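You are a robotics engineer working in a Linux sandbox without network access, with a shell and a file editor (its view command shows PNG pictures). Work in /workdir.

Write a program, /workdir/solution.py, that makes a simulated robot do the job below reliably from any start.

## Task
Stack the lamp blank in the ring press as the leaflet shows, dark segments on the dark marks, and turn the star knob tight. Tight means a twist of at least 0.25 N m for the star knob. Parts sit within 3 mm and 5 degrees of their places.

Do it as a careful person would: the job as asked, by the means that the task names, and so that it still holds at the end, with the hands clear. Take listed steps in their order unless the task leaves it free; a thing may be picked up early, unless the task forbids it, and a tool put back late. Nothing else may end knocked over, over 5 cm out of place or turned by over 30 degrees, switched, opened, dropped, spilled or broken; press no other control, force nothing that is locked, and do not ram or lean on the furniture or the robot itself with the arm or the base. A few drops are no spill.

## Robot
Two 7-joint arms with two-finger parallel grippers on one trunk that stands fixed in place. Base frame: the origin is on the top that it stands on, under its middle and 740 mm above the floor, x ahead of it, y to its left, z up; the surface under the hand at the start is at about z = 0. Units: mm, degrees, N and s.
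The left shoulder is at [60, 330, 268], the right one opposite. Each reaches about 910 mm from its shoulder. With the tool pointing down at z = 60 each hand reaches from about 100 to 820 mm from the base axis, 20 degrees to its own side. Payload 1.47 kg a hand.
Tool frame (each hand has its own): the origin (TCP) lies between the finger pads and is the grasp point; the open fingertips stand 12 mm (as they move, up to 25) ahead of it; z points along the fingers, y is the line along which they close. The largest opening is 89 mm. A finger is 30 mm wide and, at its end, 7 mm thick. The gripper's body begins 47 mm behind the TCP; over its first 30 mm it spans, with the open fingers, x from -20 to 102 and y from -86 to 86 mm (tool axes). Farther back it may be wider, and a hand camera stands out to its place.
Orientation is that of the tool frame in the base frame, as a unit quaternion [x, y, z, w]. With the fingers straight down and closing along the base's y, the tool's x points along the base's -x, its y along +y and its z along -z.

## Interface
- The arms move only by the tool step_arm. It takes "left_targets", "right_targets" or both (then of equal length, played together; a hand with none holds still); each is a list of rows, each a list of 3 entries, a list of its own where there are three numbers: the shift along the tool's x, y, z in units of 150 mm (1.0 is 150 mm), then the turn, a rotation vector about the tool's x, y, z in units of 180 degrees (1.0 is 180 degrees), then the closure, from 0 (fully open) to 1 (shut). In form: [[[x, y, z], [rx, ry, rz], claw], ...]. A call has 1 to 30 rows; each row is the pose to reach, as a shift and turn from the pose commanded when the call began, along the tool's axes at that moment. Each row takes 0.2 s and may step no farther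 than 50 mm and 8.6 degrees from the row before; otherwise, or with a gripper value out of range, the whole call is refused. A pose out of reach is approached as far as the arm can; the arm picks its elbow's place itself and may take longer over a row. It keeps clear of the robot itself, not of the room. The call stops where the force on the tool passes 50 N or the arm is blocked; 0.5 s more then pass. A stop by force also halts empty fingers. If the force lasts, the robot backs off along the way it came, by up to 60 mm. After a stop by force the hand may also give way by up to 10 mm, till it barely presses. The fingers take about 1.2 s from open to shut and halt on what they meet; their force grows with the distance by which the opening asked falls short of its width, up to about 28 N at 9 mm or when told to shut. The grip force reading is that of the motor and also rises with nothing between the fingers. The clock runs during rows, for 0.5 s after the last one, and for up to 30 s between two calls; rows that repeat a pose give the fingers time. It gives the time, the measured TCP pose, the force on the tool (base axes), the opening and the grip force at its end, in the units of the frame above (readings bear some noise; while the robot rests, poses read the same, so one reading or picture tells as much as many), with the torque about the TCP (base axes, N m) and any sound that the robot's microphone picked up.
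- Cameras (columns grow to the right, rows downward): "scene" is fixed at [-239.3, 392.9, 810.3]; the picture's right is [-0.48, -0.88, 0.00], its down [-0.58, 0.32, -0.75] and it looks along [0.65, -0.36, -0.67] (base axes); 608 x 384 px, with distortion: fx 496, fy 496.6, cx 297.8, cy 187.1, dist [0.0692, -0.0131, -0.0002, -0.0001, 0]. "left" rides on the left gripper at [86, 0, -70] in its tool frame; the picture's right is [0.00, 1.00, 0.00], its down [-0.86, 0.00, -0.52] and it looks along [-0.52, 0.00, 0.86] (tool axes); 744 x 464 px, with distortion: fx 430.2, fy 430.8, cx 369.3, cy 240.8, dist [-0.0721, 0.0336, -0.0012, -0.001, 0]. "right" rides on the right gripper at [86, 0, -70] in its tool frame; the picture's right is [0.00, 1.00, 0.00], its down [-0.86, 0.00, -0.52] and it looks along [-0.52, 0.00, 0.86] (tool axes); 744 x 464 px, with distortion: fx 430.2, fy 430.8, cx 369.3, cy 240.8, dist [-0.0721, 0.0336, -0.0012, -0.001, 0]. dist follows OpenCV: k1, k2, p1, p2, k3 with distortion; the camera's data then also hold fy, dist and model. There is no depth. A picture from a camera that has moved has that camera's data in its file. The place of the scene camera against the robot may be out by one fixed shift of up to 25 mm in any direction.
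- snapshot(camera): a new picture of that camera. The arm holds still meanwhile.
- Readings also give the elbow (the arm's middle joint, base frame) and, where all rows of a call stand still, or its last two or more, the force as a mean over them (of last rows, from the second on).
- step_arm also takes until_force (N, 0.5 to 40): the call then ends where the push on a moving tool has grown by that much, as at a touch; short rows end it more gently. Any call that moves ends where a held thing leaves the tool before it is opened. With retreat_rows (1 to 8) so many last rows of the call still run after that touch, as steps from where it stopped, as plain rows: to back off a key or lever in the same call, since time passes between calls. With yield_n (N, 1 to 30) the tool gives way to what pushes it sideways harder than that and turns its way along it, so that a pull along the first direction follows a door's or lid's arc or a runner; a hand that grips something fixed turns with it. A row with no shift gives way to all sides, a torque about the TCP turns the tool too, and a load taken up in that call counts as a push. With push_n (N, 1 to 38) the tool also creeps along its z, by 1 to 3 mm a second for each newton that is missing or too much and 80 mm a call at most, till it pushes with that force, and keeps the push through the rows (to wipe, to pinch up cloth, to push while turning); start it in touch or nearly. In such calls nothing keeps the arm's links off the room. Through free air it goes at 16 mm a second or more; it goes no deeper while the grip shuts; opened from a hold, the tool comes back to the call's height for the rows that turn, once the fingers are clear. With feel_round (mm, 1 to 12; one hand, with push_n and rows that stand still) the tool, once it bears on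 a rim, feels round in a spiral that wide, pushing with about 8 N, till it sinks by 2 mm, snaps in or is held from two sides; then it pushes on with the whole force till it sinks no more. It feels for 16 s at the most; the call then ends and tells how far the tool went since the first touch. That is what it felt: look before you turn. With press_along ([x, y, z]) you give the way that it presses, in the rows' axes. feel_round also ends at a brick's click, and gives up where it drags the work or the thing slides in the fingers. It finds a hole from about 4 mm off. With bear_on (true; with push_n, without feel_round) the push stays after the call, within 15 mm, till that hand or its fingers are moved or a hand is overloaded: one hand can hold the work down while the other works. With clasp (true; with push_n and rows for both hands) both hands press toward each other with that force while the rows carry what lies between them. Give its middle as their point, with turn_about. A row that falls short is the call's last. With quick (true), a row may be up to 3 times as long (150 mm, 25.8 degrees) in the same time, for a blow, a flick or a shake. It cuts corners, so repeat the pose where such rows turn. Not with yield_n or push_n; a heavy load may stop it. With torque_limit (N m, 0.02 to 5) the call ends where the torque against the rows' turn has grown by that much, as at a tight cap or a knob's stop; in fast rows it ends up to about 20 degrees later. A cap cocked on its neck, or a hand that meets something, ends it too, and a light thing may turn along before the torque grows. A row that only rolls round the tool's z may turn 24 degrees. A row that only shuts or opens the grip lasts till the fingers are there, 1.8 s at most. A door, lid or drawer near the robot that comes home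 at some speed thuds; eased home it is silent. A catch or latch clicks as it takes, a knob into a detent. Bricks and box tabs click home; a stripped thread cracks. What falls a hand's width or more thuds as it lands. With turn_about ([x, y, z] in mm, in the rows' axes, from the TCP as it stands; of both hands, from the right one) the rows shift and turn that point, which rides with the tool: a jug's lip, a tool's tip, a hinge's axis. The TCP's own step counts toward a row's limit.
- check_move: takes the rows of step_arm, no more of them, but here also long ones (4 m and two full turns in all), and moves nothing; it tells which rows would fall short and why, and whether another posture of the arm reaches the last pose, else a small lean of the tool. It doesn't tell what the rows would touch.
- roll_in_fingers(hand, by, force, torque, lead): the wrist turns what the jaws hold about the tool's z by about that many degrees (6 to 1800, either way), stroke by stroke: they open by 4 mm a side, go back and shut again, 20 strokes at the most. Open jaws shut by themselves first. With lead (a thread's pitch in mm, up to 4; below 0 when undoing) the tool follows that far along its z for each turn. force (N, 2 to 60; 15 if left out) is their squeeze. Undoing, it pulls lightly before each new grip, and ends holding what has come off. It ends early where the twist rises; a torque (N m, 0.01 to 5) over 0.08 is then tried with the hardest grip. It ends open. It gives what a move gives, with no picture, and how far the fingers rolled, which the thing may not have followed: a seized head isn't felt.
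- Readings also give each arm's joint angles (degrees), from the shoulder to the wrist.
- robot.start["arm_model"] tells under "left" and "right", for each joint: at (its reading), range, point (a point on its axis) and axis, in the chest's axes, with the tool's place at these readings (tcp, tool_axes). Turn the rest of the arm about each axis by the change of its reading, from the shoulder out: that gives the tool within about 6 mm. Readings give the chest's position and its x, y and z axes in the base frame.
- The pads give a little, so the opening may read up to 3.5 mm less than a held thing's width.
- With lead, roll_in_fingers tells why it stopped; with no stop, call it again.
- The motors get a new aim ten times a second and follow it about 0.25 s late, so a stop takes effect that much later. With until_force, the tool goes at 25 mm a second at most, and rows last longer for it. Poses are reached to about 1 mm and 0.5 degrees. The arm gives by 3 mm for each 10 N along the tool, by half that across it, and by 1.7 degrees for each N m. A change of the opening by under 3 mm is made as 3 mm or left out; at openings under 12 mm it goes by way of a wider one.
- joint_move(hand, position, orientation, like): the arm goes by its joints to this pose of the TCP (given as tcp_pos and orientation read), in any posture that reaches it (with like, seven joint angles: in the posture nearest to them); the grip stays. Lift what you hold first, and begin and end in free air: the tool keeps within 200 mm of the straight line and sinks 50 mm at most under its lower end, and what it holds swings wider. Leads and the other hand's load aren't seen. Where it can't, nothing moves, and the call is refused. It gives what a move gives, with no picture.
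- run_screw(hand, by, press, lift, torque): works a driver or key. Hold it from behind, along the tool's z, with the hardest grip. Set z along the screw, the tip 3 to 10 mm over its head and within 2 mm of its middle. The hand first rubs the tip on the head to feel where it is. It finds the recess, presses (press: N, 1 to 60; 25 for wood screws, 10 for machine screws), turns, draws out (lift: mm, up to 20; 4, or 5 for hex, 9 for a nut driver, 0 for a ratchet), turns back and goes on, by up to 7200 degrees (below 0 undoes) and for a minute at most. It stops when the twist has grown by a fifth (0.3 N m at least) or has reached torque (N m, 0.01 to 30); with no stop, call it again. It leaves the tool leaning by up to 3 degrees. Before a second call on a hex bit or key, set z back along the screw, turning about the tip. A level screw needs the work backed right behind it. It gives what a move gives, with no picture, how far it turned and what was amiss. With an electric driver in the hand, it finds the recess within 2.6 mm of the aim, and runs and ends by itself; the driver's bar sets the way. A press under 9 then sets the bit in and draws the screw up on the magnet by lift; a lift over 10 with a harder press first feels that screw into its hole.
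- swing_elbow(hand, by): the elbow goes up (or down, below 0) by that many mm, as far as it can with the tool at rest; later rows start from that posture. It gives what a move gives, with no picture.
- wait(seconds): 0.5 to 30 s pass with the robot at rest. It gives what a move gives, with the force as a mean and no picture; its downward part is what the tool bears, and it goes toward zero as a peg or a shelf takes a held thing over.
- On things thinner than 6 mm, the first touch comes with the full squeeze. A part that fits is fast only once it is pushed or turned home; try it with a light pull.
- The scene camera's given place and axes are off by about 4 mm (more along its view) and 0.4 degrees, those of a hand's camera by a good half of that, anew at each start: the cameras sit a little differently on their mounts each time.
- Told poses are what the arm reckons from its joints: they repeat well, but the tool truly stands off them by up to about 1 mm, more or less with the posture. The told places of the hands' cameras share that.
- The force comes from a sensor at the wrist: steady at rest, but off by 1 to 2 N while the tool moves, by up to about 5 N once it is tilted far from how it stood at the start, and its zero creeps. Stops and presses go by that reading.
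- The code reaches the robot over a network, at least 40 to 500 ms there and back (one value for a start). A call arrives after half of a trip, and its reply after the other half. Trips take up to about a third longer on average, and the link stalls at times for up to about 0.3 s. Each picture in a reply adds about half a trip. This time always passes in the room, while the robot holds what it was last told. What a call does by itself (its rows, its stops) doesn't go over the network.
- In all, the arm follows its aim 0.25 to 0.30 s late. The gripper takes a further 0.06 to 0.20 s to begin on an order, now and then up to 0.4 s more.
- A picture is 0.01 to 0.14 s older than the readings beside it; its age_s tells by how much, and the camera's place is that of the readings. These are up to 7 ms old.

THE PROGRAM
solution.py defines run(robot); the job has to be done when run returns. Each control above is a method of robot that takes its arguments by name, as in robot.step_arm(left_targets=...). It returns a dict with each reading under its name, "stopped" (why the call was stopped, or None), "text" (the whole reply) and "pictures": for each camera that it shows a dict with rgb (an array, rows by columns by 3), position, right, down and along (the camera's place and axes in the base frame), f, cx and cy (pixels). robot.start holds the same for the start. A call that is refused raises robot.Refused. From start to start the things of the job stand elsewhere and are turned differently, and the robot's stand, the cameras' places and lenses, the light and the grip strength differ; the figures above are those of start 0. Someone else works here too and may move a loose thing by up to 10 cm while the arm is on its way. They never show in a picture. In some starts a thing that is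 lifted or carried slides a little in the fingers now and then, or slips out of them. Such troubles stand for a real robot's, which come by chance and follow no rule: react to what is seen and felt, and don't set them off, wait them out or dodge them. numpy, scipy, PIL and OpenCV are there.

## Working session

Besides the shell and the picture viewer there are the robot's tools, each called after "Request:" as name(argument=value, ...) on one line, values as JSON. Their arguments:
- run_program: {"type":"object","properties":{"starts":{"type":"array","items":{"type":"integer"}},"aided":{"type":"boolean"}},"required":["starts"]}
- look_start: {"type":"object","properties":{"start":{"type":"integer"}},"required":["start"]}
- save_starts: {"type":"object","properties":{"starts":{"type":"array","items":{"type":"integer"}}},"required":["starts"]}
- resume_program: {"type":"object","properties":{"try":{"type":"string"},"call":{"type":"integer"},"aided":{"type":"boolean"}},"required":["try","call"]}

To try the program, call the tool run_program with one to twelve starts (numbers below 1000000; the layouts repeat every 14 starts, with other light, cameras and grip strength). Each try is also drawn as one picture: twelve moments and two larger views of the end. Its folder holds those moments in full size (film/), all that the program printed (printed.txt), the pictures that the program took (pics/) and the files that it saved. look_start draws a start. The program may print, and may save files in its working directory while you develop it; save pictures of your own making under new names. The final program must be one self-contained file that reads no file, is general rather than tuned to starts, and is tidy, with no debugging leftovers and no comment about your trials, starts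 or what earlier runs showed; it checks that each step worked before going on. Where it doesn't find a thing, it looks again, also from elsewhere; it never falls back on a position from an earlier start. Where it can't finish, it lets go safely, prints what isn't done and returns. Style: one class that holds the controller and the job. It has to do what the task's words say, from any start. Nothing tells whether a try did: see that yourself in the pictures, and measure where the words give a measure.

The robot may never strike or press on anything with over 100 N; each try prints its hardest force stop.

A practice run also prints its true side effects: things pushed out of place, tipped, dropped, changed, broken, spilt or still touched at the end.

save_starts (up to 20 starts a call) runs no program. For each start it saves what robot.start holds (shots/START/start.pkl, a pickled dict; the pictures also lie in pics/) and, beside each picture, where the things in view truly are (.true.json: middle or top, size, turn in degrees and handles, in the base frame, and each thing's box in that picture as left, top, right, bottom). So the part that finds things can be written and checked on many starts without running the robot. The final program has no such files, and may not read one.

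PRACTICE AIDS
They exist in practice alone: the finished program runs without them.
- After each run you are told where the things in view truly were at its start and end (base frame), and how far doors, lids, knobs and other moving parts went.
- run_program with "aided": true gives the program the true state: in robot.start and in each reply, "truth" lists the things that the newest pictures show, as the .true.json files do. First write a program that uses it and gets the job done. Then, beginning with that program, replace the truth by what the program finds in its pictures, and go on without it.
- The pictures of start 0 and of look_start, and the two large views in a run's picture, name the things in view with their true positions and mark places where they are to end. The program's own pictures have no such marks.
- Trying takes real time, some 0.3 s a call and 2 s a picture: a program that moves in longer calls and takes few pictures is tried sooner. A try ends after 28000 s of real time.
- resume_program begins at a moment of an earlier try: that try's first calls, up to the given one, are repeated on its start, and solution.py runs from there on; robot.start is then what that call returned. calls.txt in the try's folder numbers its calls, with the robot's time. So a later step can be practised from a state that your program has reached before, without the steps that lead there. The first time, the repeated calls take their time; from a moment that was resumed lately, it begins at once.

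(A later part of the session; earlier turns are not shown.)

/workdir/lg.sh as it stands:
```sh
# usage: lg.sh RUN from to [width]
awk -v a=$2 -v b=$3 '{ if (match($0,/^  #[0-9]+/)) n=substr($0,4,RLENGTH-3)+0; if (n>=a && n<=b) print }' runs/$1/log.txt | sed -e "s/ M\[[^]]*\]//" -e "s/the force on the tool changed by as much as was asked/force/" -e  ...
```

Request:
run_program(starts=[76,77,83,87,95,99], aided=true)

```text
start 76: the program ran to its end; ended at 822 s after 483 calls; force stops 0; side effects: none; picture: runs/039_start76/film.png
truly, at the start (base frame, mm): dark segment middle [277.0, 650.0, 13.0], turned 168.0 degrees; pale segment middle [479.0, -157.0, 13.0], turned 133.0 degrees; dark segment middle [509.0, 218.0, 13.0], turned -169.0 degrees; pale segment middle [220.0, 17.0, 13.0], turned 34.0 degrees; dark segment middle [224.0, 387.0, 13.0], turned 2.0 degrees; pale segment middle [169.0, -217.0, 13.0], turned 118.0 degrees; dark segment middle [108.0, 626.0, 13.0], turned -12.0 degrees; pale segment middle [462.0, 146.0, 13.0], turned -14.0 degrees; shoulder disc middle [435.0, 499.0, 18.0], turned 86.0 degrees; large neck ring middle [379.0, -37.0, 10.0], turned -97.0 degrees; middle neck ring middle [512.0, 61.0, 10.0], turned -42.0 degrees; small neck ring middle [217.0, -135.0, 10.0], turned 17.0 degrees; thick washer middle [307.0, -166.0, 5.0], turned 79.0 degrees; leaflet middle [682.0, 167.0, 133.0], turned -90.0 degrees
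truly, at the end (base frame, mm): pale segment middle [253.0, 252.0, 31.0], turned -135.0 degrees; pale segment middle [337.0, 253.0, 31.0], turned 135.0 degrees; dark segment middle [295.0, 270.0, 31.0], turned 180.0 degrees; shoulder disc middle [294.0, 210.0, 62.0], turned 37.0 degrees; large neck ring middle [295.0, 211.0, 90.0], turned -88.0 degrees; middle neck ring middle [296.0, 210.0, 110.0], turned -12.0 degrees; small neck ring middle [295.0, 210.0, 130.0], turned -94.0 degrees; thick washer middle [295.0, 211.0, 144.0], turned 11.0 degrees; star knob middle [295.0, 210.0, 164.0], turned -163.0 degrees
Done.
stack 14 real 975

start 77: the program ran to its end; ended at 797 s after 470 calls; force stops 0; side effects: none; picture: runs/039_start77/film.png
truly, at the start (base frame, mm): dark segment middle [261.0, -73.0, 13.0], turned -93.0 degrees; pale segment middle [705.0, -105.0, 13.0], turned -110.0 degrees; dark segment middle [190.0, -182.0, 13.0], turned -33.0 degrees; pale segment middle [745.0, -336.0, 13.0], turned -76.0 degrees; dark segment middle [29.0, -227.0, 13.0], turned 7.0 degrees; pale segment middle [621.0, -79.0, 13.0], turned 111.0 degrees; dark segment middle [401.0, -313.0, 13.0], turned 147.0 degrees; pale segment middle [783.0, -83.0, 13.0], turned 76.0 degrees; shoulder disc middle [223.0, 141.0, 18.0], turned -91.0 degrees; large neck ring middle [623.0, 50.0, 10.0], turned -14.0 degrees; middle neck ring middle [380.0, 106.0, 10.0], turned 9.0 degrees; small neck ring middle [784.0, 66.0, 10.0], turned 29.0 degrees; thick washer middle [691.0, -227.0, 5.0], turned 2.0 degrees; star knob middle [135.0, 1.0, 15.0], turned 67.0 degrees; leaflet middle [614.0, 271.0, 133.0], turned 0.0 degrees
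truly, at the end (base frame, mm): dark segment middle [380.0, -55.0, 31.0], turned -90.0 degrees; dark segment middle [439.0, -115.0, 31.0], turned 0.0 degrees; dark segment middle [440.0, 4.0, 31.0], turned -180.0 degrees; pale segment middle [482.0, -97.0, 31.0], turned 45.0 degrees; dark segment middle [500.0, -56.0, 31.0], turned 90.0 degrees; shoulder disc middle [440.0, -54.0, 62.0], turned -112.0 degrees; large neck ring middle [440.0, -55.0, 90.0], turned 46.0 degrees; middle neck ring middle [439.0, -55.0, 110.0], turned 29.0 degrees; small neck ring middle [440.0, -55.0, 130.0], turned 149.0 degrees; thick washer middle [440.0, -55.0, 144.0], turned 81.0 degrees; star knob middle [440.0, -55.0, 164.0], turned 9.0 degrees
Done.
stack 14 real 932

start 83: the program ran to its end; ended at 837 s after 472 calls; force stops 0; side effects: none; picture: runs/039_start83/film.png
truly, at the start (base frame, mm): dark segment middle [656.0, 79.0, 13.0], turned 160.0 degrees; pale segment middle [192.0, -129.0, 13.0], turned -95.0 degrees; dark segment middle [796.0, 254.0, 13.0], turned -111.0 degrees; pale segment middle [485.0, 246.0, 13.0], turned 11.0 degrees; dark segment middle [787.0, 157.0, 13.0], turned 99.0 degrees; pale segment middle [90.0, -124.0, 13.0], turned 98.0 degrees; dark segment middle [651.0, 302.0, 13.0], turned -53.0 degrees; pale segment middle [248.0, 281.0, 13.0], turned -65.0 degrees; shoulder disc middle [650.0, -91.0, 18.0], turned 180.0 degrees; large neck ring middle [355.0, -119.0, 10.0], turned 1.0 degrees; middle neck ring middle [249.0, -54.0, 10.0], turned 176.0 degrees; small neck ring middle [246.0, 156.0, 10.0], turned -75.0 degrees; thick washer middle [204.0, 89.0, 5.0], turned 165.0 degrees; star knob middle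 [807.0, 66.0, 15.0], turned -105.0 degrees; leaflet middle [402.0, -308.0, 133.0], turned -179.0 degrees
truly, at the end (base frame, mm): dark segment middle [460.0, 115.0, 31.0], turned -180.0 degrees; dark segment middle [520.0, 54.0, 31.0], turned 90.0 degrees; pale segment middle [503.0, 97.0, 31.0], turned 135.0 degrees; shoulder disc middle [461.0, 54.0, 62.0], turned 120.0 degrees; large neck ring middle [460.0, 55.0, 90.0], turned -19.0 degrees; middle neck ring middle [460.0, 55.0, 110.0], turned -144.0 degrees; small neck ring middle [460.0, 55.0, 130.0], turned -109.0 degrees; thick washer middle [460.0, 55.0, 144.0], turned 105.0 degrees; star knob middle [460.0, 55.0, 164.0], turned -5.0 degrees; leaflet middle [402.0, -308.0, 133.0], turned -179.0 degrees
Done.
stack 14 real 945

start 87: the program ran to its end; ended at 1145 s after 581 calls; force stops 0; side effects: none; picture: runs/039_start87/film.png
truly, at the start (base frame, mm): dark segment middle [589.0, 152.0, 13.0], turned -39.0 degrees; pale segment middle [223.0, 1.0, 13.0], turned -7.0 degrees; dark segment middle [840.0, 77.0, 13.0], turned 23.0 degrees; pale segment middle [33.0, 121.0, 13.0], turned 54.0 degrees; dark segment middle [683.0, 337.0, 13.0], turned 138.0 degrees; pale segment middle [-105.0, 172.0, 13.0], turned -3.0 degrees; dark segment middle [807.0, 263.0, 13.0], turned -7.0 degrees; pale segment middle [257.0, 199.0, 13.0], turned -61.0 degrees; shoulder disc middle [630.0, -58.0, 18.0], turned -115.0 degrees; large neck ring middle [120.0, 61.0, 10.0], turned 68.0 degrees; middle neck ring middle [307.0, -123.0, 10.0], turned 53.0 degrees; small neck ring middle [213.0, 119.0, 10.0], turned 39.0 degrees; thick washer middle [205.0, -67.0, 5.0], turned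 41.0 degrees; star knob middle [683.0, 103.0, 15.0], turned 158.0 degrees; leaflet middle [633.0, -52.0, 87.0], turned -95.0 degrees
truly, at the end (base frame, mm): pale segment middle [452.0, 13.0, 31.0], turned 45.0 degrees; pale segment middle [367.0, 13.0, 31.0], turned -45.0 degrees; dark segment middle [409.0, -5.0, 31.0], turned 0.0 degrees; shoulder disc middle [411.0, 55.0, 62.0], turned 26.0 degrees; large neck ring middle [410.0, 55.0, 90.0], turned -11.0 degrees; middle neck ring middle [410.0, 55.0, 110.0], turned 13.0 degrees; small neck ring middle [410.0, 54.0, 130.0], turned 14.0 degrees; thick washer middle [409.0, 54.0, 144.0], turned -24.0 degrees; star knob middle [410.0, 55.0, 164.0], turned 99.0 degrees; leaflet middle [658.0, -54.0, 84.0], turned -94.0 degrees
Done.
stack 14 real 1308

start 95: the program ran to its end; ended at 1023 s after 528 calls; force stops 0; side effects: none; picture: runs/039_start95/film.png
truly, at the start (base frame, mm): dark segment middle [658.0, 98.0, 13.0], turned 169.0 degrees; dark segment middle [717.0, 197.0, 13.0], turned 149.0 degrees; pale segment middle [274.0, 81.0, 13.0], turned -84.0 degrees; dark segment middle [766.0, 123.0, 13.0], turned -161.0 degrees; pale segment middle [431.0, 269.0, 13.0], turned 58.0 degrees; dark segment middle [921.0, 197.0, 13.0], turned 80.0 degrees; pale segment middle [121.0, 23.0, 13.0], turned -44.0 degrees; shoulder disc middle [657.0, -54.0, 18.0], turned 99.0 degrees; large neck ring middle [436.0, -89.0, 10.0], turned 132.0 degrees; middle neck ring middle [558.0, 211.0, 10.0], turned 2.0 degrees; small neck ring middle [317.0, 293.0, 10.0], turned -128.0 degrees; thick washer middle [334.0, -127.0, 5.0], turned 89.0 degrees; star knob middle [805.0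, -109.0, 15.0], turned 118.0 degrees; leaflet middle [368.0, -355.0, 133.0], turned -176.0 degrees
truly, at the end (base frame, mm): dark segment middle [460.0, 115.0, 31.0], turned 180.0 degrees; pale segment middle [418.0, 13.0, 31.0], turned -45.0 degrees; pale segment middle [418.0, 97.0, 31.0], turned -135.0 degrees; dark segment middle [401.0, 55.0, 31.0], turned -90.0 degrees; shoulder disc middle [460.0, 54.0, 62.0], turned 23.0 degrees; large neck ring middle [461.0, 54.0, 90.0], turned 172.0 degrees; middle neck ring middle [460.0, 55.0, 110.0], turned -18.0 degrees; small neck ring middle [461.0, 55.0, 130.0], turned 152.0 degrees; thick washer middle [460.0, 55.0, 144.0], turned 129.0 degrees; star knob middle [460.0, 55.0, 164.0], turned 173.0 degrees
Done.
stack 14 real 1167

start 99: the program ran to its end; ended at 1325 s after 676 calls; force stops 0; side effects: none; picture: runs/039_start99/film.png
truly, at the start (base frame, mm): dark segment middle [213.0, -369.0, 13.0], turned -159.0 degrees; pale segment middle [40.0, -450.0, 13.0], turned -45.0 degrees; dark segment middle [200.0, 58.0, 13.0], turned -143.0 degrees; pale segment middle [332.0, -221.0, 13.0], turned 87.0 degrees; dark segment middle [31.0, 140.0, 13.0], turned 45.0 degrees; pale segment middle [254.0, -578.0, 13.0], turned -174.0 degrees; dark segment middle [75.0, 220.0, 13.0], turned -138.0 degrees; pale segment middle [16.0, -622.0, 13.0], turned -16.0 degrees; shoulder disc middle [399.0, 143.0, 18.0], turned 142.0 degrees; large neck ring middle [324.0, -332.0, 10.0], turned 177.0 degrees; middle neck ring middle [142.0, -457.0, 10.0], turned 176.0 degrees; small neck ring middle [177.0, -542.0, 10.0], turned 127.0 degrees; thick washer middle [287.0, -453.0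, 5.0], turned 175.0 degrees; star knob middle [217.0, 257.0, 15.0], turned 67.0 degrees
truly, at the end (base frame, mm): dark segment middle [195.0, -130.0, 31.0], turned -180.0 degrees; dark segment middle [135.0, -190.0, 31.0], turned -90.0 degrees; pale segment middle [153.0, -148.0, 31.0], turned -135.0 degrees; shoulder disc middle [195.0, -191.0, 62.0], turned -126.0 degrees; star knob middle [192.0, 31.0, 28.0], turned -91.0 degrees
stack 13 real 1470
```

```bash
cd /workdir; grep -h PROBE runs/039*/log.txt | sed 's/np.float64//g' | cut -c1-330; python3 ev.py 039 | cut -c1-1900
```

```text
PROBE [(0, [-158.0], 0.2), ((0.5), [-158.0], 0.03), ((1.7), [-158.0], 0.19), ((3.0), [-159.0], 0.66), ((4.9), [-160.0], 0.21), ((7.4), [-162.0], 0.43), ((10.4), [-163.0], 0.46), ((13.7), [-163.0], 0.53)]
PROBE [(0, [13.0], -0.09), ((0.5), [13.0], 0.09), ((1.4), [13.0], 0.16), ((3.3), [13.0], 0.48), ((5.5), [12.0], 0.73), ((8.5), [11.0], 0.64), ((11.9), [10.0], 0.73), ((15.8), [9.0], 0.65)]
PROBE [(0, [0.0], -0.11), ((0.4), [0.0], 0.29), ((1.4), [0.0], 0.33), ((3.4), [0.0], 0.35), ((5.4), [-1.0], 0.5), ((8.5), [-3.0], 0.5), ((11.8), [-4.0], 0.8), ((16.0), [-5.0], 0.77)]
PROBE [(0, [108.0], -0.13), ((0.7), [108.0], 0.23), ((1.9), [107.0], 0.17), ((4.0), [107.0], 0.42), ((6.1), [105.0], 0.59), ((8.5), [103.0], 0.61), ((12.4), [101.0], 0.64), ((16.3), [99.0], 0.73)]
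PROBE [(0, [175.0], -0.14), ((0.4), [175.0], 0.12), ((1.7), [175.0], 0.44), ((3.0), [174.0], 0.64), ((5.6), [174.0], 0.76), ((8.5), [173.0], 0.52), ((12.2), [173.0], 0.63), ((16.2), [173.0], 0.49)]
039_start76 s6#182 pick-FAIL; s6#182 search; s6#191 ex:pale(274.4,0.6,0.2 y-53.4 t0.4) [11s]; s7#232 refused; s7#235 refused; s10#320 feel[0.4,0.9,-2.6]; s13#385 slid(0,0,2deg); s13#483 END stack 14 real 975s
039_start77 s0#24 slid(-4,-0,-5deg); s1#47 refused; s3#84 fetch; s13#355 fetch; s13#470 END stack 14 real 932s
039_start83 s7#190 fetch; s11#330 feel[1.3,-0.7,-41.0]; s13#354 fetch; s13#391 feel[0.0,0.4,-1.3]; s13#472 END stack 14 real 945s
039_start87 s2#114 slid(-2,1,-4deg); s4#165 pick-FAIL; s4#165 search; s4#173 ex:pale(234.7,56.5,0.1 y-95.0 t0.3) [9s]; s7#262 refused; s7#265 refused; s7#270 refused; s7#272 refused; s7#274 refused; s7#276 refused; s7#277 refused; s7#278 refused; s7#279 refused; s7#280 refused; s7#281 refused; s7#282 refused; s7#283 refused; s7#284 refused; s7#284 travel-FAIL; s7#284 pick-FAIL; s7#284 fetch; s7#305 slid(-5,15,2deg); s8#356 refused; s10#405 feel[-0.6,-0.9,-1.4]; s12#449 feel[-0.8,-1.0,-1.3]; s13#581 END stack 14 real 1308s
039_start95 s0#15 near-17idx181; s3#90 fetch; s3#96 near-27idx181; s3#117 LEANT:the right upper arm leant on something, up to 10 N; s3#118 LEANT:the right upper arm leant on something, up to 24 N; s3#119 LEANT:the right upper arm leant on something, up to 21 N; s3#120 LEANT:the right upper arm leant on something, up to 21 N; s3#121 LEANT:the right upper arm leant on something, up to 17 N; s3#122 LEANT:the right upper arm leant on something, up to 17 N; s3#123 LEANT:the right upper arm leant on something, up to 16 N; s3#124 LEANT:the right upper arm leant on something, up to 21 N; s3#125 LEANT:the right upper arm leant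 on something, up to 15 N; s3#126 LEANT:the right upper arm leant on something, up to 14 N; s3#128 LEANT:the right upper arm leant on something, up to 10 N; s3#129 LEANT:STOP stopped in row 13 (left hand): the force on the tool changed by as much as was; s3#130 LEANT:the right upper arm leant on something, up to 9 N; s3#131 LEANT:the right upper arm leant on something, up to 15 N; s3#132 LEANT:the right upper arm leant on something, up to 11 N; s3#133 LEANT:the right upper arm leant on something, up to 19 N; s3#134 LEANT:the right upper arm leant on something, up to 19 N; s3#135 LEANT:the right upper arm leant on something, up to 20 N; s3#136 LEANT:the right upper arm leant on something, up to 21 N; s3#138 LEANT:the right upper arm leant on something, up to 18 N; s3#139 LEANT:the right upper arm leant on something, up to 13 N; s3#140 LEANT:the right upper arm leant on something, up to 10 N; s3#141 LEANT:the right upper arm leant on something, up to 16 N; s3#143 LEANT:the right upper arm leant on something, up to 19 N; s3#144 LEANT:the right upper arm leant on something, up to 19 N; s3#145 LEANT:the right upper arm leant on something, up to 19 N; s3#146 LEANT:the right 
039_start99 s1#44 refused; s1#46 refused; s1#48 refused; s1#49 refused; s1#49 travel-FAIL; s1#49 pick-FAIL; s1#61 slid(-7,10,1deg); s1#64 SOUND:STOP stopped (left hand): the held thing left the tool stopped (left hand): the held thing left the too; s1#64 travel-FAIL; s1#65 search; s1#72 ex:dark(254.9,-175.1,25.7 y134.9 t1.2) [17s]; s1#72 fetch; s2#114 fetch; s2#141 slid(-3,2,-1deg); s3#173 fetch; s3#174 travel-FAIL; s3#174 pick-FAIL; s3#174 fetch; s3#175 travel-FAIL; s3#175 pick-FAIL; s3#175 fetch; s3#218 slid(-3,4,0deg); s4#245 refused; s5#279 slid(-4,5,-1deg); s6#295 fetch; s7#350 refused; s7#352 refused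; s7#354 refused; s7#355 refused; s13#525 slid(-2,1,2deg); s13#527 SOUND:TOP stopped (right hand): the held thing left the tool stopped (right hand): the held thing left the to; s13#527 travel-FAIL; s13#528 search; s13#541 ex:star knob(118.1,215.5,30.3 y-153.8 t179.3) [39s]; s13#541 fetch; s13#546 near-18idx484; s13#573 forget:star knob; s13#573 forget:star knob; s13#573 pick-FAIL; s13#573 search; s13#591 ex:star knob(208.5,28.6,26.8 y89.5 t90.0) [31s]; s13#591 fetch; s13#613 forget:star knob; s13#613 forget:star knob; s13#613 pick-FAIL; s13#613 search; s13#623 ex:star knob(207.5,31.1,27.0 y-90.6 t90.4) [18s]; s13#623 fetch; s13#644 forget:star knob; s13#644 forget:star knob; s13#644 pick-FAIL; s13#644 search; s13#658 ex:star knob(208.6,30.0,27.3 y88.5 t91.1) [52s]; s13#658 fetch; s13#676 END stack 13 real 1470s
```

View /workdir/runs/039_start99/film.png

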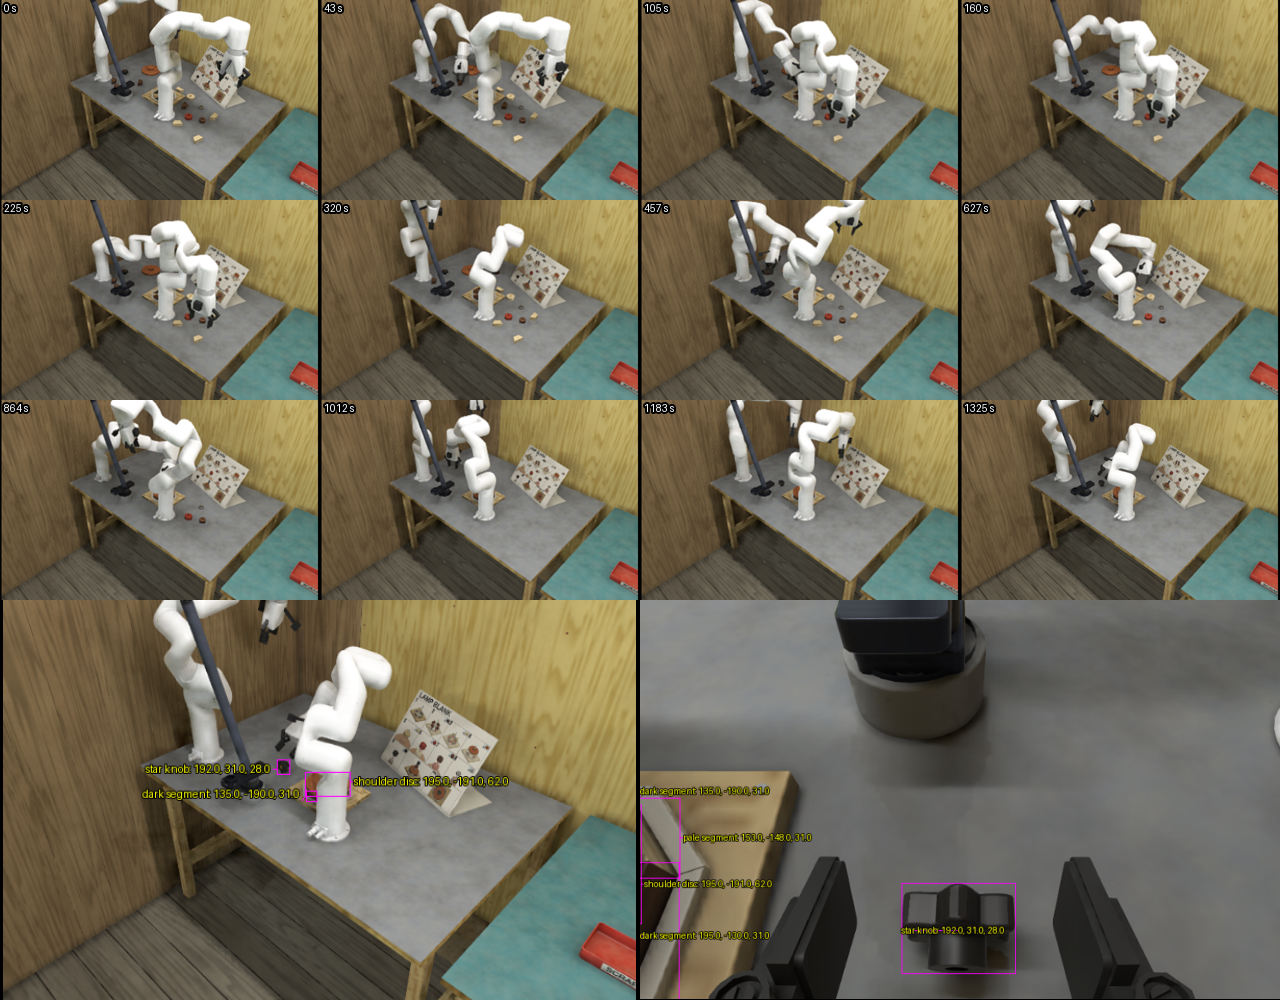

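```bash
cd /workdir
bash lg.sh 039_start95 88 122 230 | grep -v "^  upd\|^  new" ; grep -n "leant" runs/039_start95/log.txt | tail -2 | cut -c1-250; grep -c leant runs/0{29,30,31,37,38,39}*/log.txt | grep -v ":0"
```

```text
  #88 t165 step_ r 4  p[468.5  -4.4 103.4] F[ 0.3  0.1 -0.3] op42.2 g0.0  
  #89 look right by leave_seated
  #90 t166 step_ r 2  p[466.6 -12.3 136. ] F[ 0.2 -0.1 -0.2] op42.2 g0.1  
 lies_at True share0.89 n55 off1.5 (459.9,-3.7,18.0 y-90.0) true [461.0, -5.0, 31.0] yaw-90 tilt0
 leave_seated[(459.9,-3.7,18.0 y-90.0) 103.40 (467.2,-12.4,136.0 y-179.9 t143.6)] -> None [4s]
 put_in -> None [25s]
=== state 90 stack 3 loose 11 unseen 288
 plan -> plan[left dark segment(926.2,200.3,-0.0 y-9.8) lean56 w57.4 play18 c358 spot(180.0,-120.0,0.0 y0.0)] [4s]
pick(plan[left dark segment(926.2,200.3,-0.0 y-9.8) lean56 w57.4 play18 c358 spot(180.0,-120.0,0.0 y0.0)]) real178
  #91 t170 step_ l 1  p[147.1  34.2 501.3] F[-0.1  0.1 -0.2] op74.9 g0.1  
  #92 t176 joint r  dq0 p[ 445.6 -180.7  273.9] F[ 0.2 -0.1 -0.4] op42.2 g0.0  
  #93 t178 joint r  dq1 p[ 339.6 -321.8  365.6] F[0.1 0.1 0. ] op42.2 g0.1  
  #94 t179 joint r  dq1 p[ 184.2 -397.6  402.2] F[-0.2  0.2 -0.2] op42.2 g0.2  
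  #95 t181 joint r  dq3 p[ 111.3 -280.2  500.4] F[ 0.2 -0.4 -0.1] op42.2 g0.1  
  #96 t184 joint r  dq27 p[ -54.  -183.3  529. ] F[ 0.3 -0.4 -0.1] op42.2 g0.1  
   NEAR -27 idx181 J[ 15.5 -70.3  21.   91.1  20.9 135.7 -83.2]
  #97 t186 joint r  dq4 p[  88.3 -341.2  532.6] F[ 0.3 -0.2 -0.4] op42.2 g0.1  
  #98 t187 joint l  dq4 p[266.4 -74.4 518.3] F[0.4 0.  0.2] op74.9 g0.0  
  #99 t189 joint l  dq5 p[ 444.5 -130.6  500.4] F[ 0.3  0.2 -0.3] op74.9 g0.0  
  #100 t190 joint l  dq2 p[ 647.1 -111.5  428. ] F[ 0.5 -0.3  0.4] op74.9 g0.0  
  #101 t193 joint l  dq1 p[825.6  -1.9 288.1] F[ 0.3 -0.1  0. ] op74.9 g0.2  
  #102 t194 joint l  dq0 p[917.3 191.   94.7] F[0.6 0.5 0.9] op74.9 g0.0  
  #103 look left by pick
  #104 t196 step_ l 1  p[911.7 188.2  69.1] F[ 0.3 -0.1  0.2] op74.9 g0.1  
  #105 t198 step_ l 10 {uf6} p[913.  189.   30.4] F[0.3 0.4 0.1] op74.9 g0.0  
  #106 t201 step_ l 1  p[914.  189.5  30.7] F[-0.3 -0.5  1.7] op56.6 g21.5  
  #107 t203 step_ l 6  p[912.6 189.   91.3] F[0.5 0.  0.1] op56.6 g20.5  
  #108 look left by check_hold
 fit_hold change [ 0.6  0.5  0.7 -0.   0.   0. ] world (921.0,196.4,60.7 y-9.1 t0.1) true [921.0, 196.0, 74.0] yaw-9 tilt0
 pick -> True [30s]
  #109 t211 joint r  dq5 p[  34.4 -325.4  481.1] F[ 0.3 -0.3  0. ] op42.2 g0.0  
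   NEAR -17 idx181 J[   9.5  -71.7    9.   110.9   -5.7  139.5 -142.1]
  #110 t212 joint r  dq4 p[ -32.7 -202.5  542. ] F[ 0.3 -0.6 -0.1] op42.2 g0.1  
  #111 t214 joint r  dq3 p[-169.  -121.4  568.3] F[ 0.5 -0.7 -0.3] op42.2 g0.0  
  #112 t216 joint r  dq24 p[-211.7 -151.3  524. ] F[-0.2 -0.8  0.3] op42.2 g0.0  
  #113 t219 joint r  dq0 p[-198.  -200.8  507.8] F[-0.2 -0.8 -0.2] op42.2 g0.1  
  #114 t220 joint r  dq1 p[-197.7 -266.9  459. ] F[-0.2 -0.8  0.2] op42.2 g0.1  
  #115 t222 joint r  dq0 p[-185.6 -229.3  487.7] F[ 0.  -0.8 -0.1] op42.2 g0.1  
  #116 t223 joint r  dq2 p[-183.3 -170.6  506.8] F[ 0.3 -0.6 -0.4] op42.2 g0.0  
  #117 t224 joint r  dq1 p[-237.6 -252.4  498.6] F[ 0.5 -0.4 -0.5] op42.2 g0.0  the right upper arm leant on something, up to 10 N
  #118 t226 joint l  dq0 p[870.9  98.5  85.3] F[-0.3  0.3 -0.4] op56.6 g20.6  the right upper arm leant on something, up to 24 N
  #119 t228 joint l  dq1 p[811.6  11.4  83.6] F[ 0.6 -0.8 -0.4] op56.6 g20.9  the right upper arm leant on something, up to 21 N
  #120 t229 joint l  dq1 p[737.3 -69.6  87.6] F[ 0.4 -0.5 -0.1] op56.6 g19.9  the right upper arm leant on something, up to 21 N
  #121 t230 joint l  dq0 p[ 642.7 -144.1  100.6] F[ 0.4 -0.1  0.1] op56.6 g20.8  the right upper arm leant on something, up to 17 N
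  #122 t232 joint l  dq1 p[ 556.2 -193.9  116.6] F[0.3 0.2 0. ] op56.6 g21.1  the right upper arm leant on something, up to 17 N
651:  #390 t742 joint l  dq4 p[296.1 392.9 533.1] F[ 0.1  0.4 -0.1] M[-4.  2. -2.] op48.3 g0.1  the right upper arm leant on something, up to 22 N
652:  #391 t749 joint r  dq4 p[ -24.3 -169.8  330.1] F[-0.2 -1.7  0. ] M[ 6.  2. 23.] op74.1 g0.0  the right upper arm leant on something, up to 17 N
runs/037_start17/log.txt:1
runs/039_start95/log.txt:236
```

```bash
cd /workdir && bash lg.sh 039_start99 520 625 190 | grep -v " joint \|suspect\|look "
```

```text
  upd star knob(216.7,257.0,-0.0 y6.6) by 0.3 true [217.0, 257.0, 15.0] yaw67 tilt0
  #521 t1000 step_ r 1  p[216.5 256.8  75.5] F[ 0.1 -0.9  0.3] op74.0 g0.1  
  #522 t1003 step_ r 10 {uf6} p[216.3 257.3  35.8] F[ 0.5 -0.5  0. ] op74.0 g0.0  
  #523 t1005 step_ r 1  p[216.4 257.   35.3] F[ 0.6 -0.8 -0.2] op55.6 g27.6  
  #524 t1007 step_ r 6  p[217.1 256.8  98.4] F[ 0.3 -0.9 -0.7] op55.6 g27.8  
 fit_hold change [-1.7  0.   1.   0.   1.9  0. ] world (215.7,256.6,62.1 y-113.2 t1.9) true [217.0, 257.0, 78.0] yaw66 tilt0
 pick -> True [21s]
put_in() real1124
 TRAVEL FAILED right
  #528 t1012 step_ r 1  p[235.7 176.2 107.1] F[ 0.5 -1.   0. ] op59.7 g0.1  
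 lose[right] -> None
 carry_to[None] -> None [5s]
 put_in -> None [5s]
=== state 528 stack 13 loose 0 unseen 874
search(star knob) real1130
 find_stray star knob views1 score 0.46 (79.9,-8.2,39.7 y85.5 t141.0) c [84.2  0.2 28.1] true [118.0, 216.0, 15.0] yaw26 tilt180
 find_stray star knob views2 score 0.46 (121.3,209.2,32.7 y85.2 t173.7) c [121.1 210.8  17.8] true [118.0, 216.0, 15.0] yaw26 tilt180
 find_stray star knob views3 score 0.43 (118.1,215.5,30.3 y-153.8 t179.3) c [118.1 215.7  15.3] true [118.0, 216.0, 15.0] yaw26 tilt180
 examine[star knob [view]] -> star knob(118.1,215.5,30.3 y-153.8 t179.3) [39s]
 note[star knob(118.1,215.5,30.3 y-153.8 t179.3)] -> None
 search -> None [48s]
=== state 541 stack 13 loose 1 unseen 485
 plan -> plan[right star knob(118.1,215.5,30.3 y-153.8 t179.3) lean150 w56.0 play18 c324 spot(210.0,30.0,0.0 y0.0)]
pick(plan[right star knob(118.1,215.5,30.3 y-153.8 t179.3) lean150 w56.0 play18 c324 spot(210.0,30.0,0.0 y0.0)]) real1179
  #542 t1057 step_ r 1  p[ 63.6 160.6 169.1] F[ 0.5 -0.6  0.3] op73.6 g0.0  
   NEAR -18 idx484 J[  56.8   -4.5  -26.    86.8    0.7  118.1 -115.9]
  #552 t1071 step_ r 1  p[122.  212.2  68.4] F[ 0.7 -0.9  0.1] op73.6 g0.2  
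  #553 t1074 step_ r 11 {uf6} p[121.5 213.5  28.8] F[ 0.4 -1.   0. ] op73.6 g0.1  
  #554 t1076 step_ r 1  p[121.4 213.5  29. ] F[ 0.3 -1.3  0.1] op55.6 g27.3  
  #555 t1078 step_ r 6  p[121.6 212.   90.4] F[ 0.5 -0.7 -0.4] op55.6 g27.4  
 pick -> True [22s]
 carry_to[(210.0,30.0,0.0 y0.0)] -> [(210.0,30.0,88.7 y88.3 t87.0) (210.0,30.0,26.7 y88.3 t87.0)] [10s]
  #563 t1091 step_ r 13 {uf8.0} p[209.3  29.7  40.7] F[ 0.4 -1.  -0.7] op55.6 g27.4  
  #564 t1094 step_ r 23 {uf4.0} p[209.1  29.8  31.4] F[ 0.2 -1.1  0.2] op55.6 g27.1 STOP stopped in row 11: force 
 touch_down[right (209.5,29.7,29.8 y180.0 t117.1)] -> 1.57 [5s]
  #565 t1095 step_ r 1  p[209.1  29.8  31.4] F[ 0.5 -1.1 -0.4] op68.3 g0.1  
  #566 t1097 step_ r 6  p[209.   29.7  92.6] F[ 0.3 -1.3  0.1] op68.3 g0.1  
=== state 566 stack 13 loose 1 unseen 444
 plan -> plan[left star knob(210.2,29.8,0.0 y88.2) lean0 w56.0 play18 c79 spotNone]
pick(plan[left star knob(210.2,29.8,0.0 y88.2) lean0 w56.0 play18 c79 spotNone]) real1221
  #567 t1099 step_ l 1  p[357.1 154.6 425.9] F[ 0.3  0.4 -0.8] op74.0 g0.0  
 forget[star knob(210.2,29.8,0.0 y88.2)] -> None
 forget[star knob(210.2,29.8,0.0 y88.2)] -> None
 pick -> False [8s]
=== state 573 stack 13 loose 0 unseen 740
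search(star knob) real1229
 find_stray star knob views1 score 0.51 (162.3,30.6,25.5 y4.2 t85.7) c [177.3  30.4  26.6] true [193.0, 30.0, 28.0] yaw-91 tilt90
 find_stray star knob views2 score 0.40 (208.5,28.8,26.8 y94.4 t90.1) c [193.5  28.9  26.8] true [193.0, 30.0, 28.0] yaw-91 tilt90
 find_stray star knob views3 score 0.41 (208.5,28.6,26.8 y89.5 t90.0) c [193.5  28.8  26.8] true [193.0, 30.0, 28.0] yaw-91 tilt90
 examine[star knob [view]] -> star knob(208.5,28.6,26.8 y89.5 t90.0) [31s]
 note[star knob(208.5,28.6,26.8 y89.5 t90.0)] -> None
 search -> None [40s]
=== state 591 stack 13 loose 1 unseen 402
 plan -> plan[right star knob(208.5,28.6,26.8 y89.5 t90.0) lean150 w56.0 play18 c240 spot(210.0,30.0,0.0 y0.0)]
pick(plan[right star knob(208.5,28.6,26.8 y89.5 t90.0) lean150 w56.0 play18 c240 spot(210.0,30.0,0.0 y0.0)]) real1272
  #592 t1152 step_ r 1  p[172.4 102.  178.1] F[ 0.5 -0.8  0.1] op74.5 g0.1  
  #596 t1157 step_ r 1  p[206.5  29.9  71.3] F[ 0.3 -0.8  0.2] op74.5 g0.0  
  #597 t1160 step_ r 11 {uf6} p[206.7  28.5  31. ] F[ 0.5 -0.7 -0.1] op74.5 g0.1  
  #598 t1162 step_ r 1  p[207.   28.8  31.3] F[ 0.6 -1.1  0.2] op55.9 g27.7  
  #599 t1164 step_ r 6  p[205.3  30.8  93.2] F[ 0.5 -0.7 -0.6] op55.9 g27.1  
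 pick -> True [17s]
 carry_to[(210.0,30.0,0.0 y0.0)] -> [(210.0,30.0,88.7 y88.3 t87.0) (210.0,30.0,26.7 y88.3 t87.0)]
  #603 t1169 step_ r 13 {uf8.0} p[208.5  29.9  41.4] F[ 0.4 -0.7 -0.4] op55.9 g27.2  
  #604 t1172 step_ r 23 {uf4.0} p[207.9  30.5  30.7] F[ 0.5 -1.3  0.5] op55.9 g27.9 STOP stopped in row 12: force 
 touch_down[right (208.0,30.0,30.5 y-179.8 t117.1)] -> 0.16 [6s]
  #605 t1173 step_ r 1  p[207.9  30.5  30.6] F[ 0.6 -1.   0.3] op67.7 g0.0  
  #606 t1175 step_ r 6  p[207.6  29.6  93.2] F[ 0.4 -1.1  0.1] op67.7 g0.0  
=== state 606 stack 13 loose 1 unseen 395
 plan -> plan[left star knob(209.2,30.5,0.0 y88.4) lean0 w56.0 play18 c77 spotNone]
pick(plan[left star knob(209.2,30.5,0.0 y88.4) lean0 w56.0 play18 c77 spotNone]) real1300
  #607 t1177 step_ l 1  p[430.3 290.  436.6] F[ 0.5  0.4 -0.8] op74.0 g0.0  
 forget[star knob(209.2,30.5,0.0 y88.4)] -> None
 forget[star knob(209.2,30.5,0.0 y88.4)] -> None
 pick -> False [9s]
=== state 613 stack 13 loose 0 unseen 696
search(star knob) real1309
 find_stray star knob views1 score 0.39 (189.1,12.3,6.3 y-31.1 t35.2) c [192.6  20.2  18.5] true [193.0, 31.0, 28.0] yaw-91 tilt90
 find_stray star knob views2 score 0.49 (207.4,31.2,26.8 y89.8 t90.2) c [192.4  31.3  26.8] true [193.0, 31.0, 28.0] yaw-91 tilt90
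 find_stray star knob views3 score 0.44 (207.5,31.1,27.0 y-90.6 t90.4) c [192.5  31.2  26.9] true [193.0, 31.0, 28.0] yaw-91 tilt90
 examine[star knob [view]] -> star knob(207.5,31.1,27.0 y-90.6 t90.4) [18s]
 note[star knob(207.5,31.1,27.0 y-90.6 t90.4)] -> None
 search -> None [28s]
=== state 623 stack 13 loose 1 unseen 381
 plan -> plan[right star knob(207.5,31.1,27.0 y-90.6 t90.4) lean150 w56.0 play18 c243 spot(210.0,30.0,0.0 y0.0)]
pick(plan[right star knob(207.5,31.1,27.0 y-90.6 t90.4) lean150 w56.0 play18 c243 spot(210.0,30.0,0.0 y0.0)]) real1340
  #624 t1215 step_ r 1  p[209.6 106.2 177.9] F[ 0.5 -1.   0.5] op73.6 g0.0  
```

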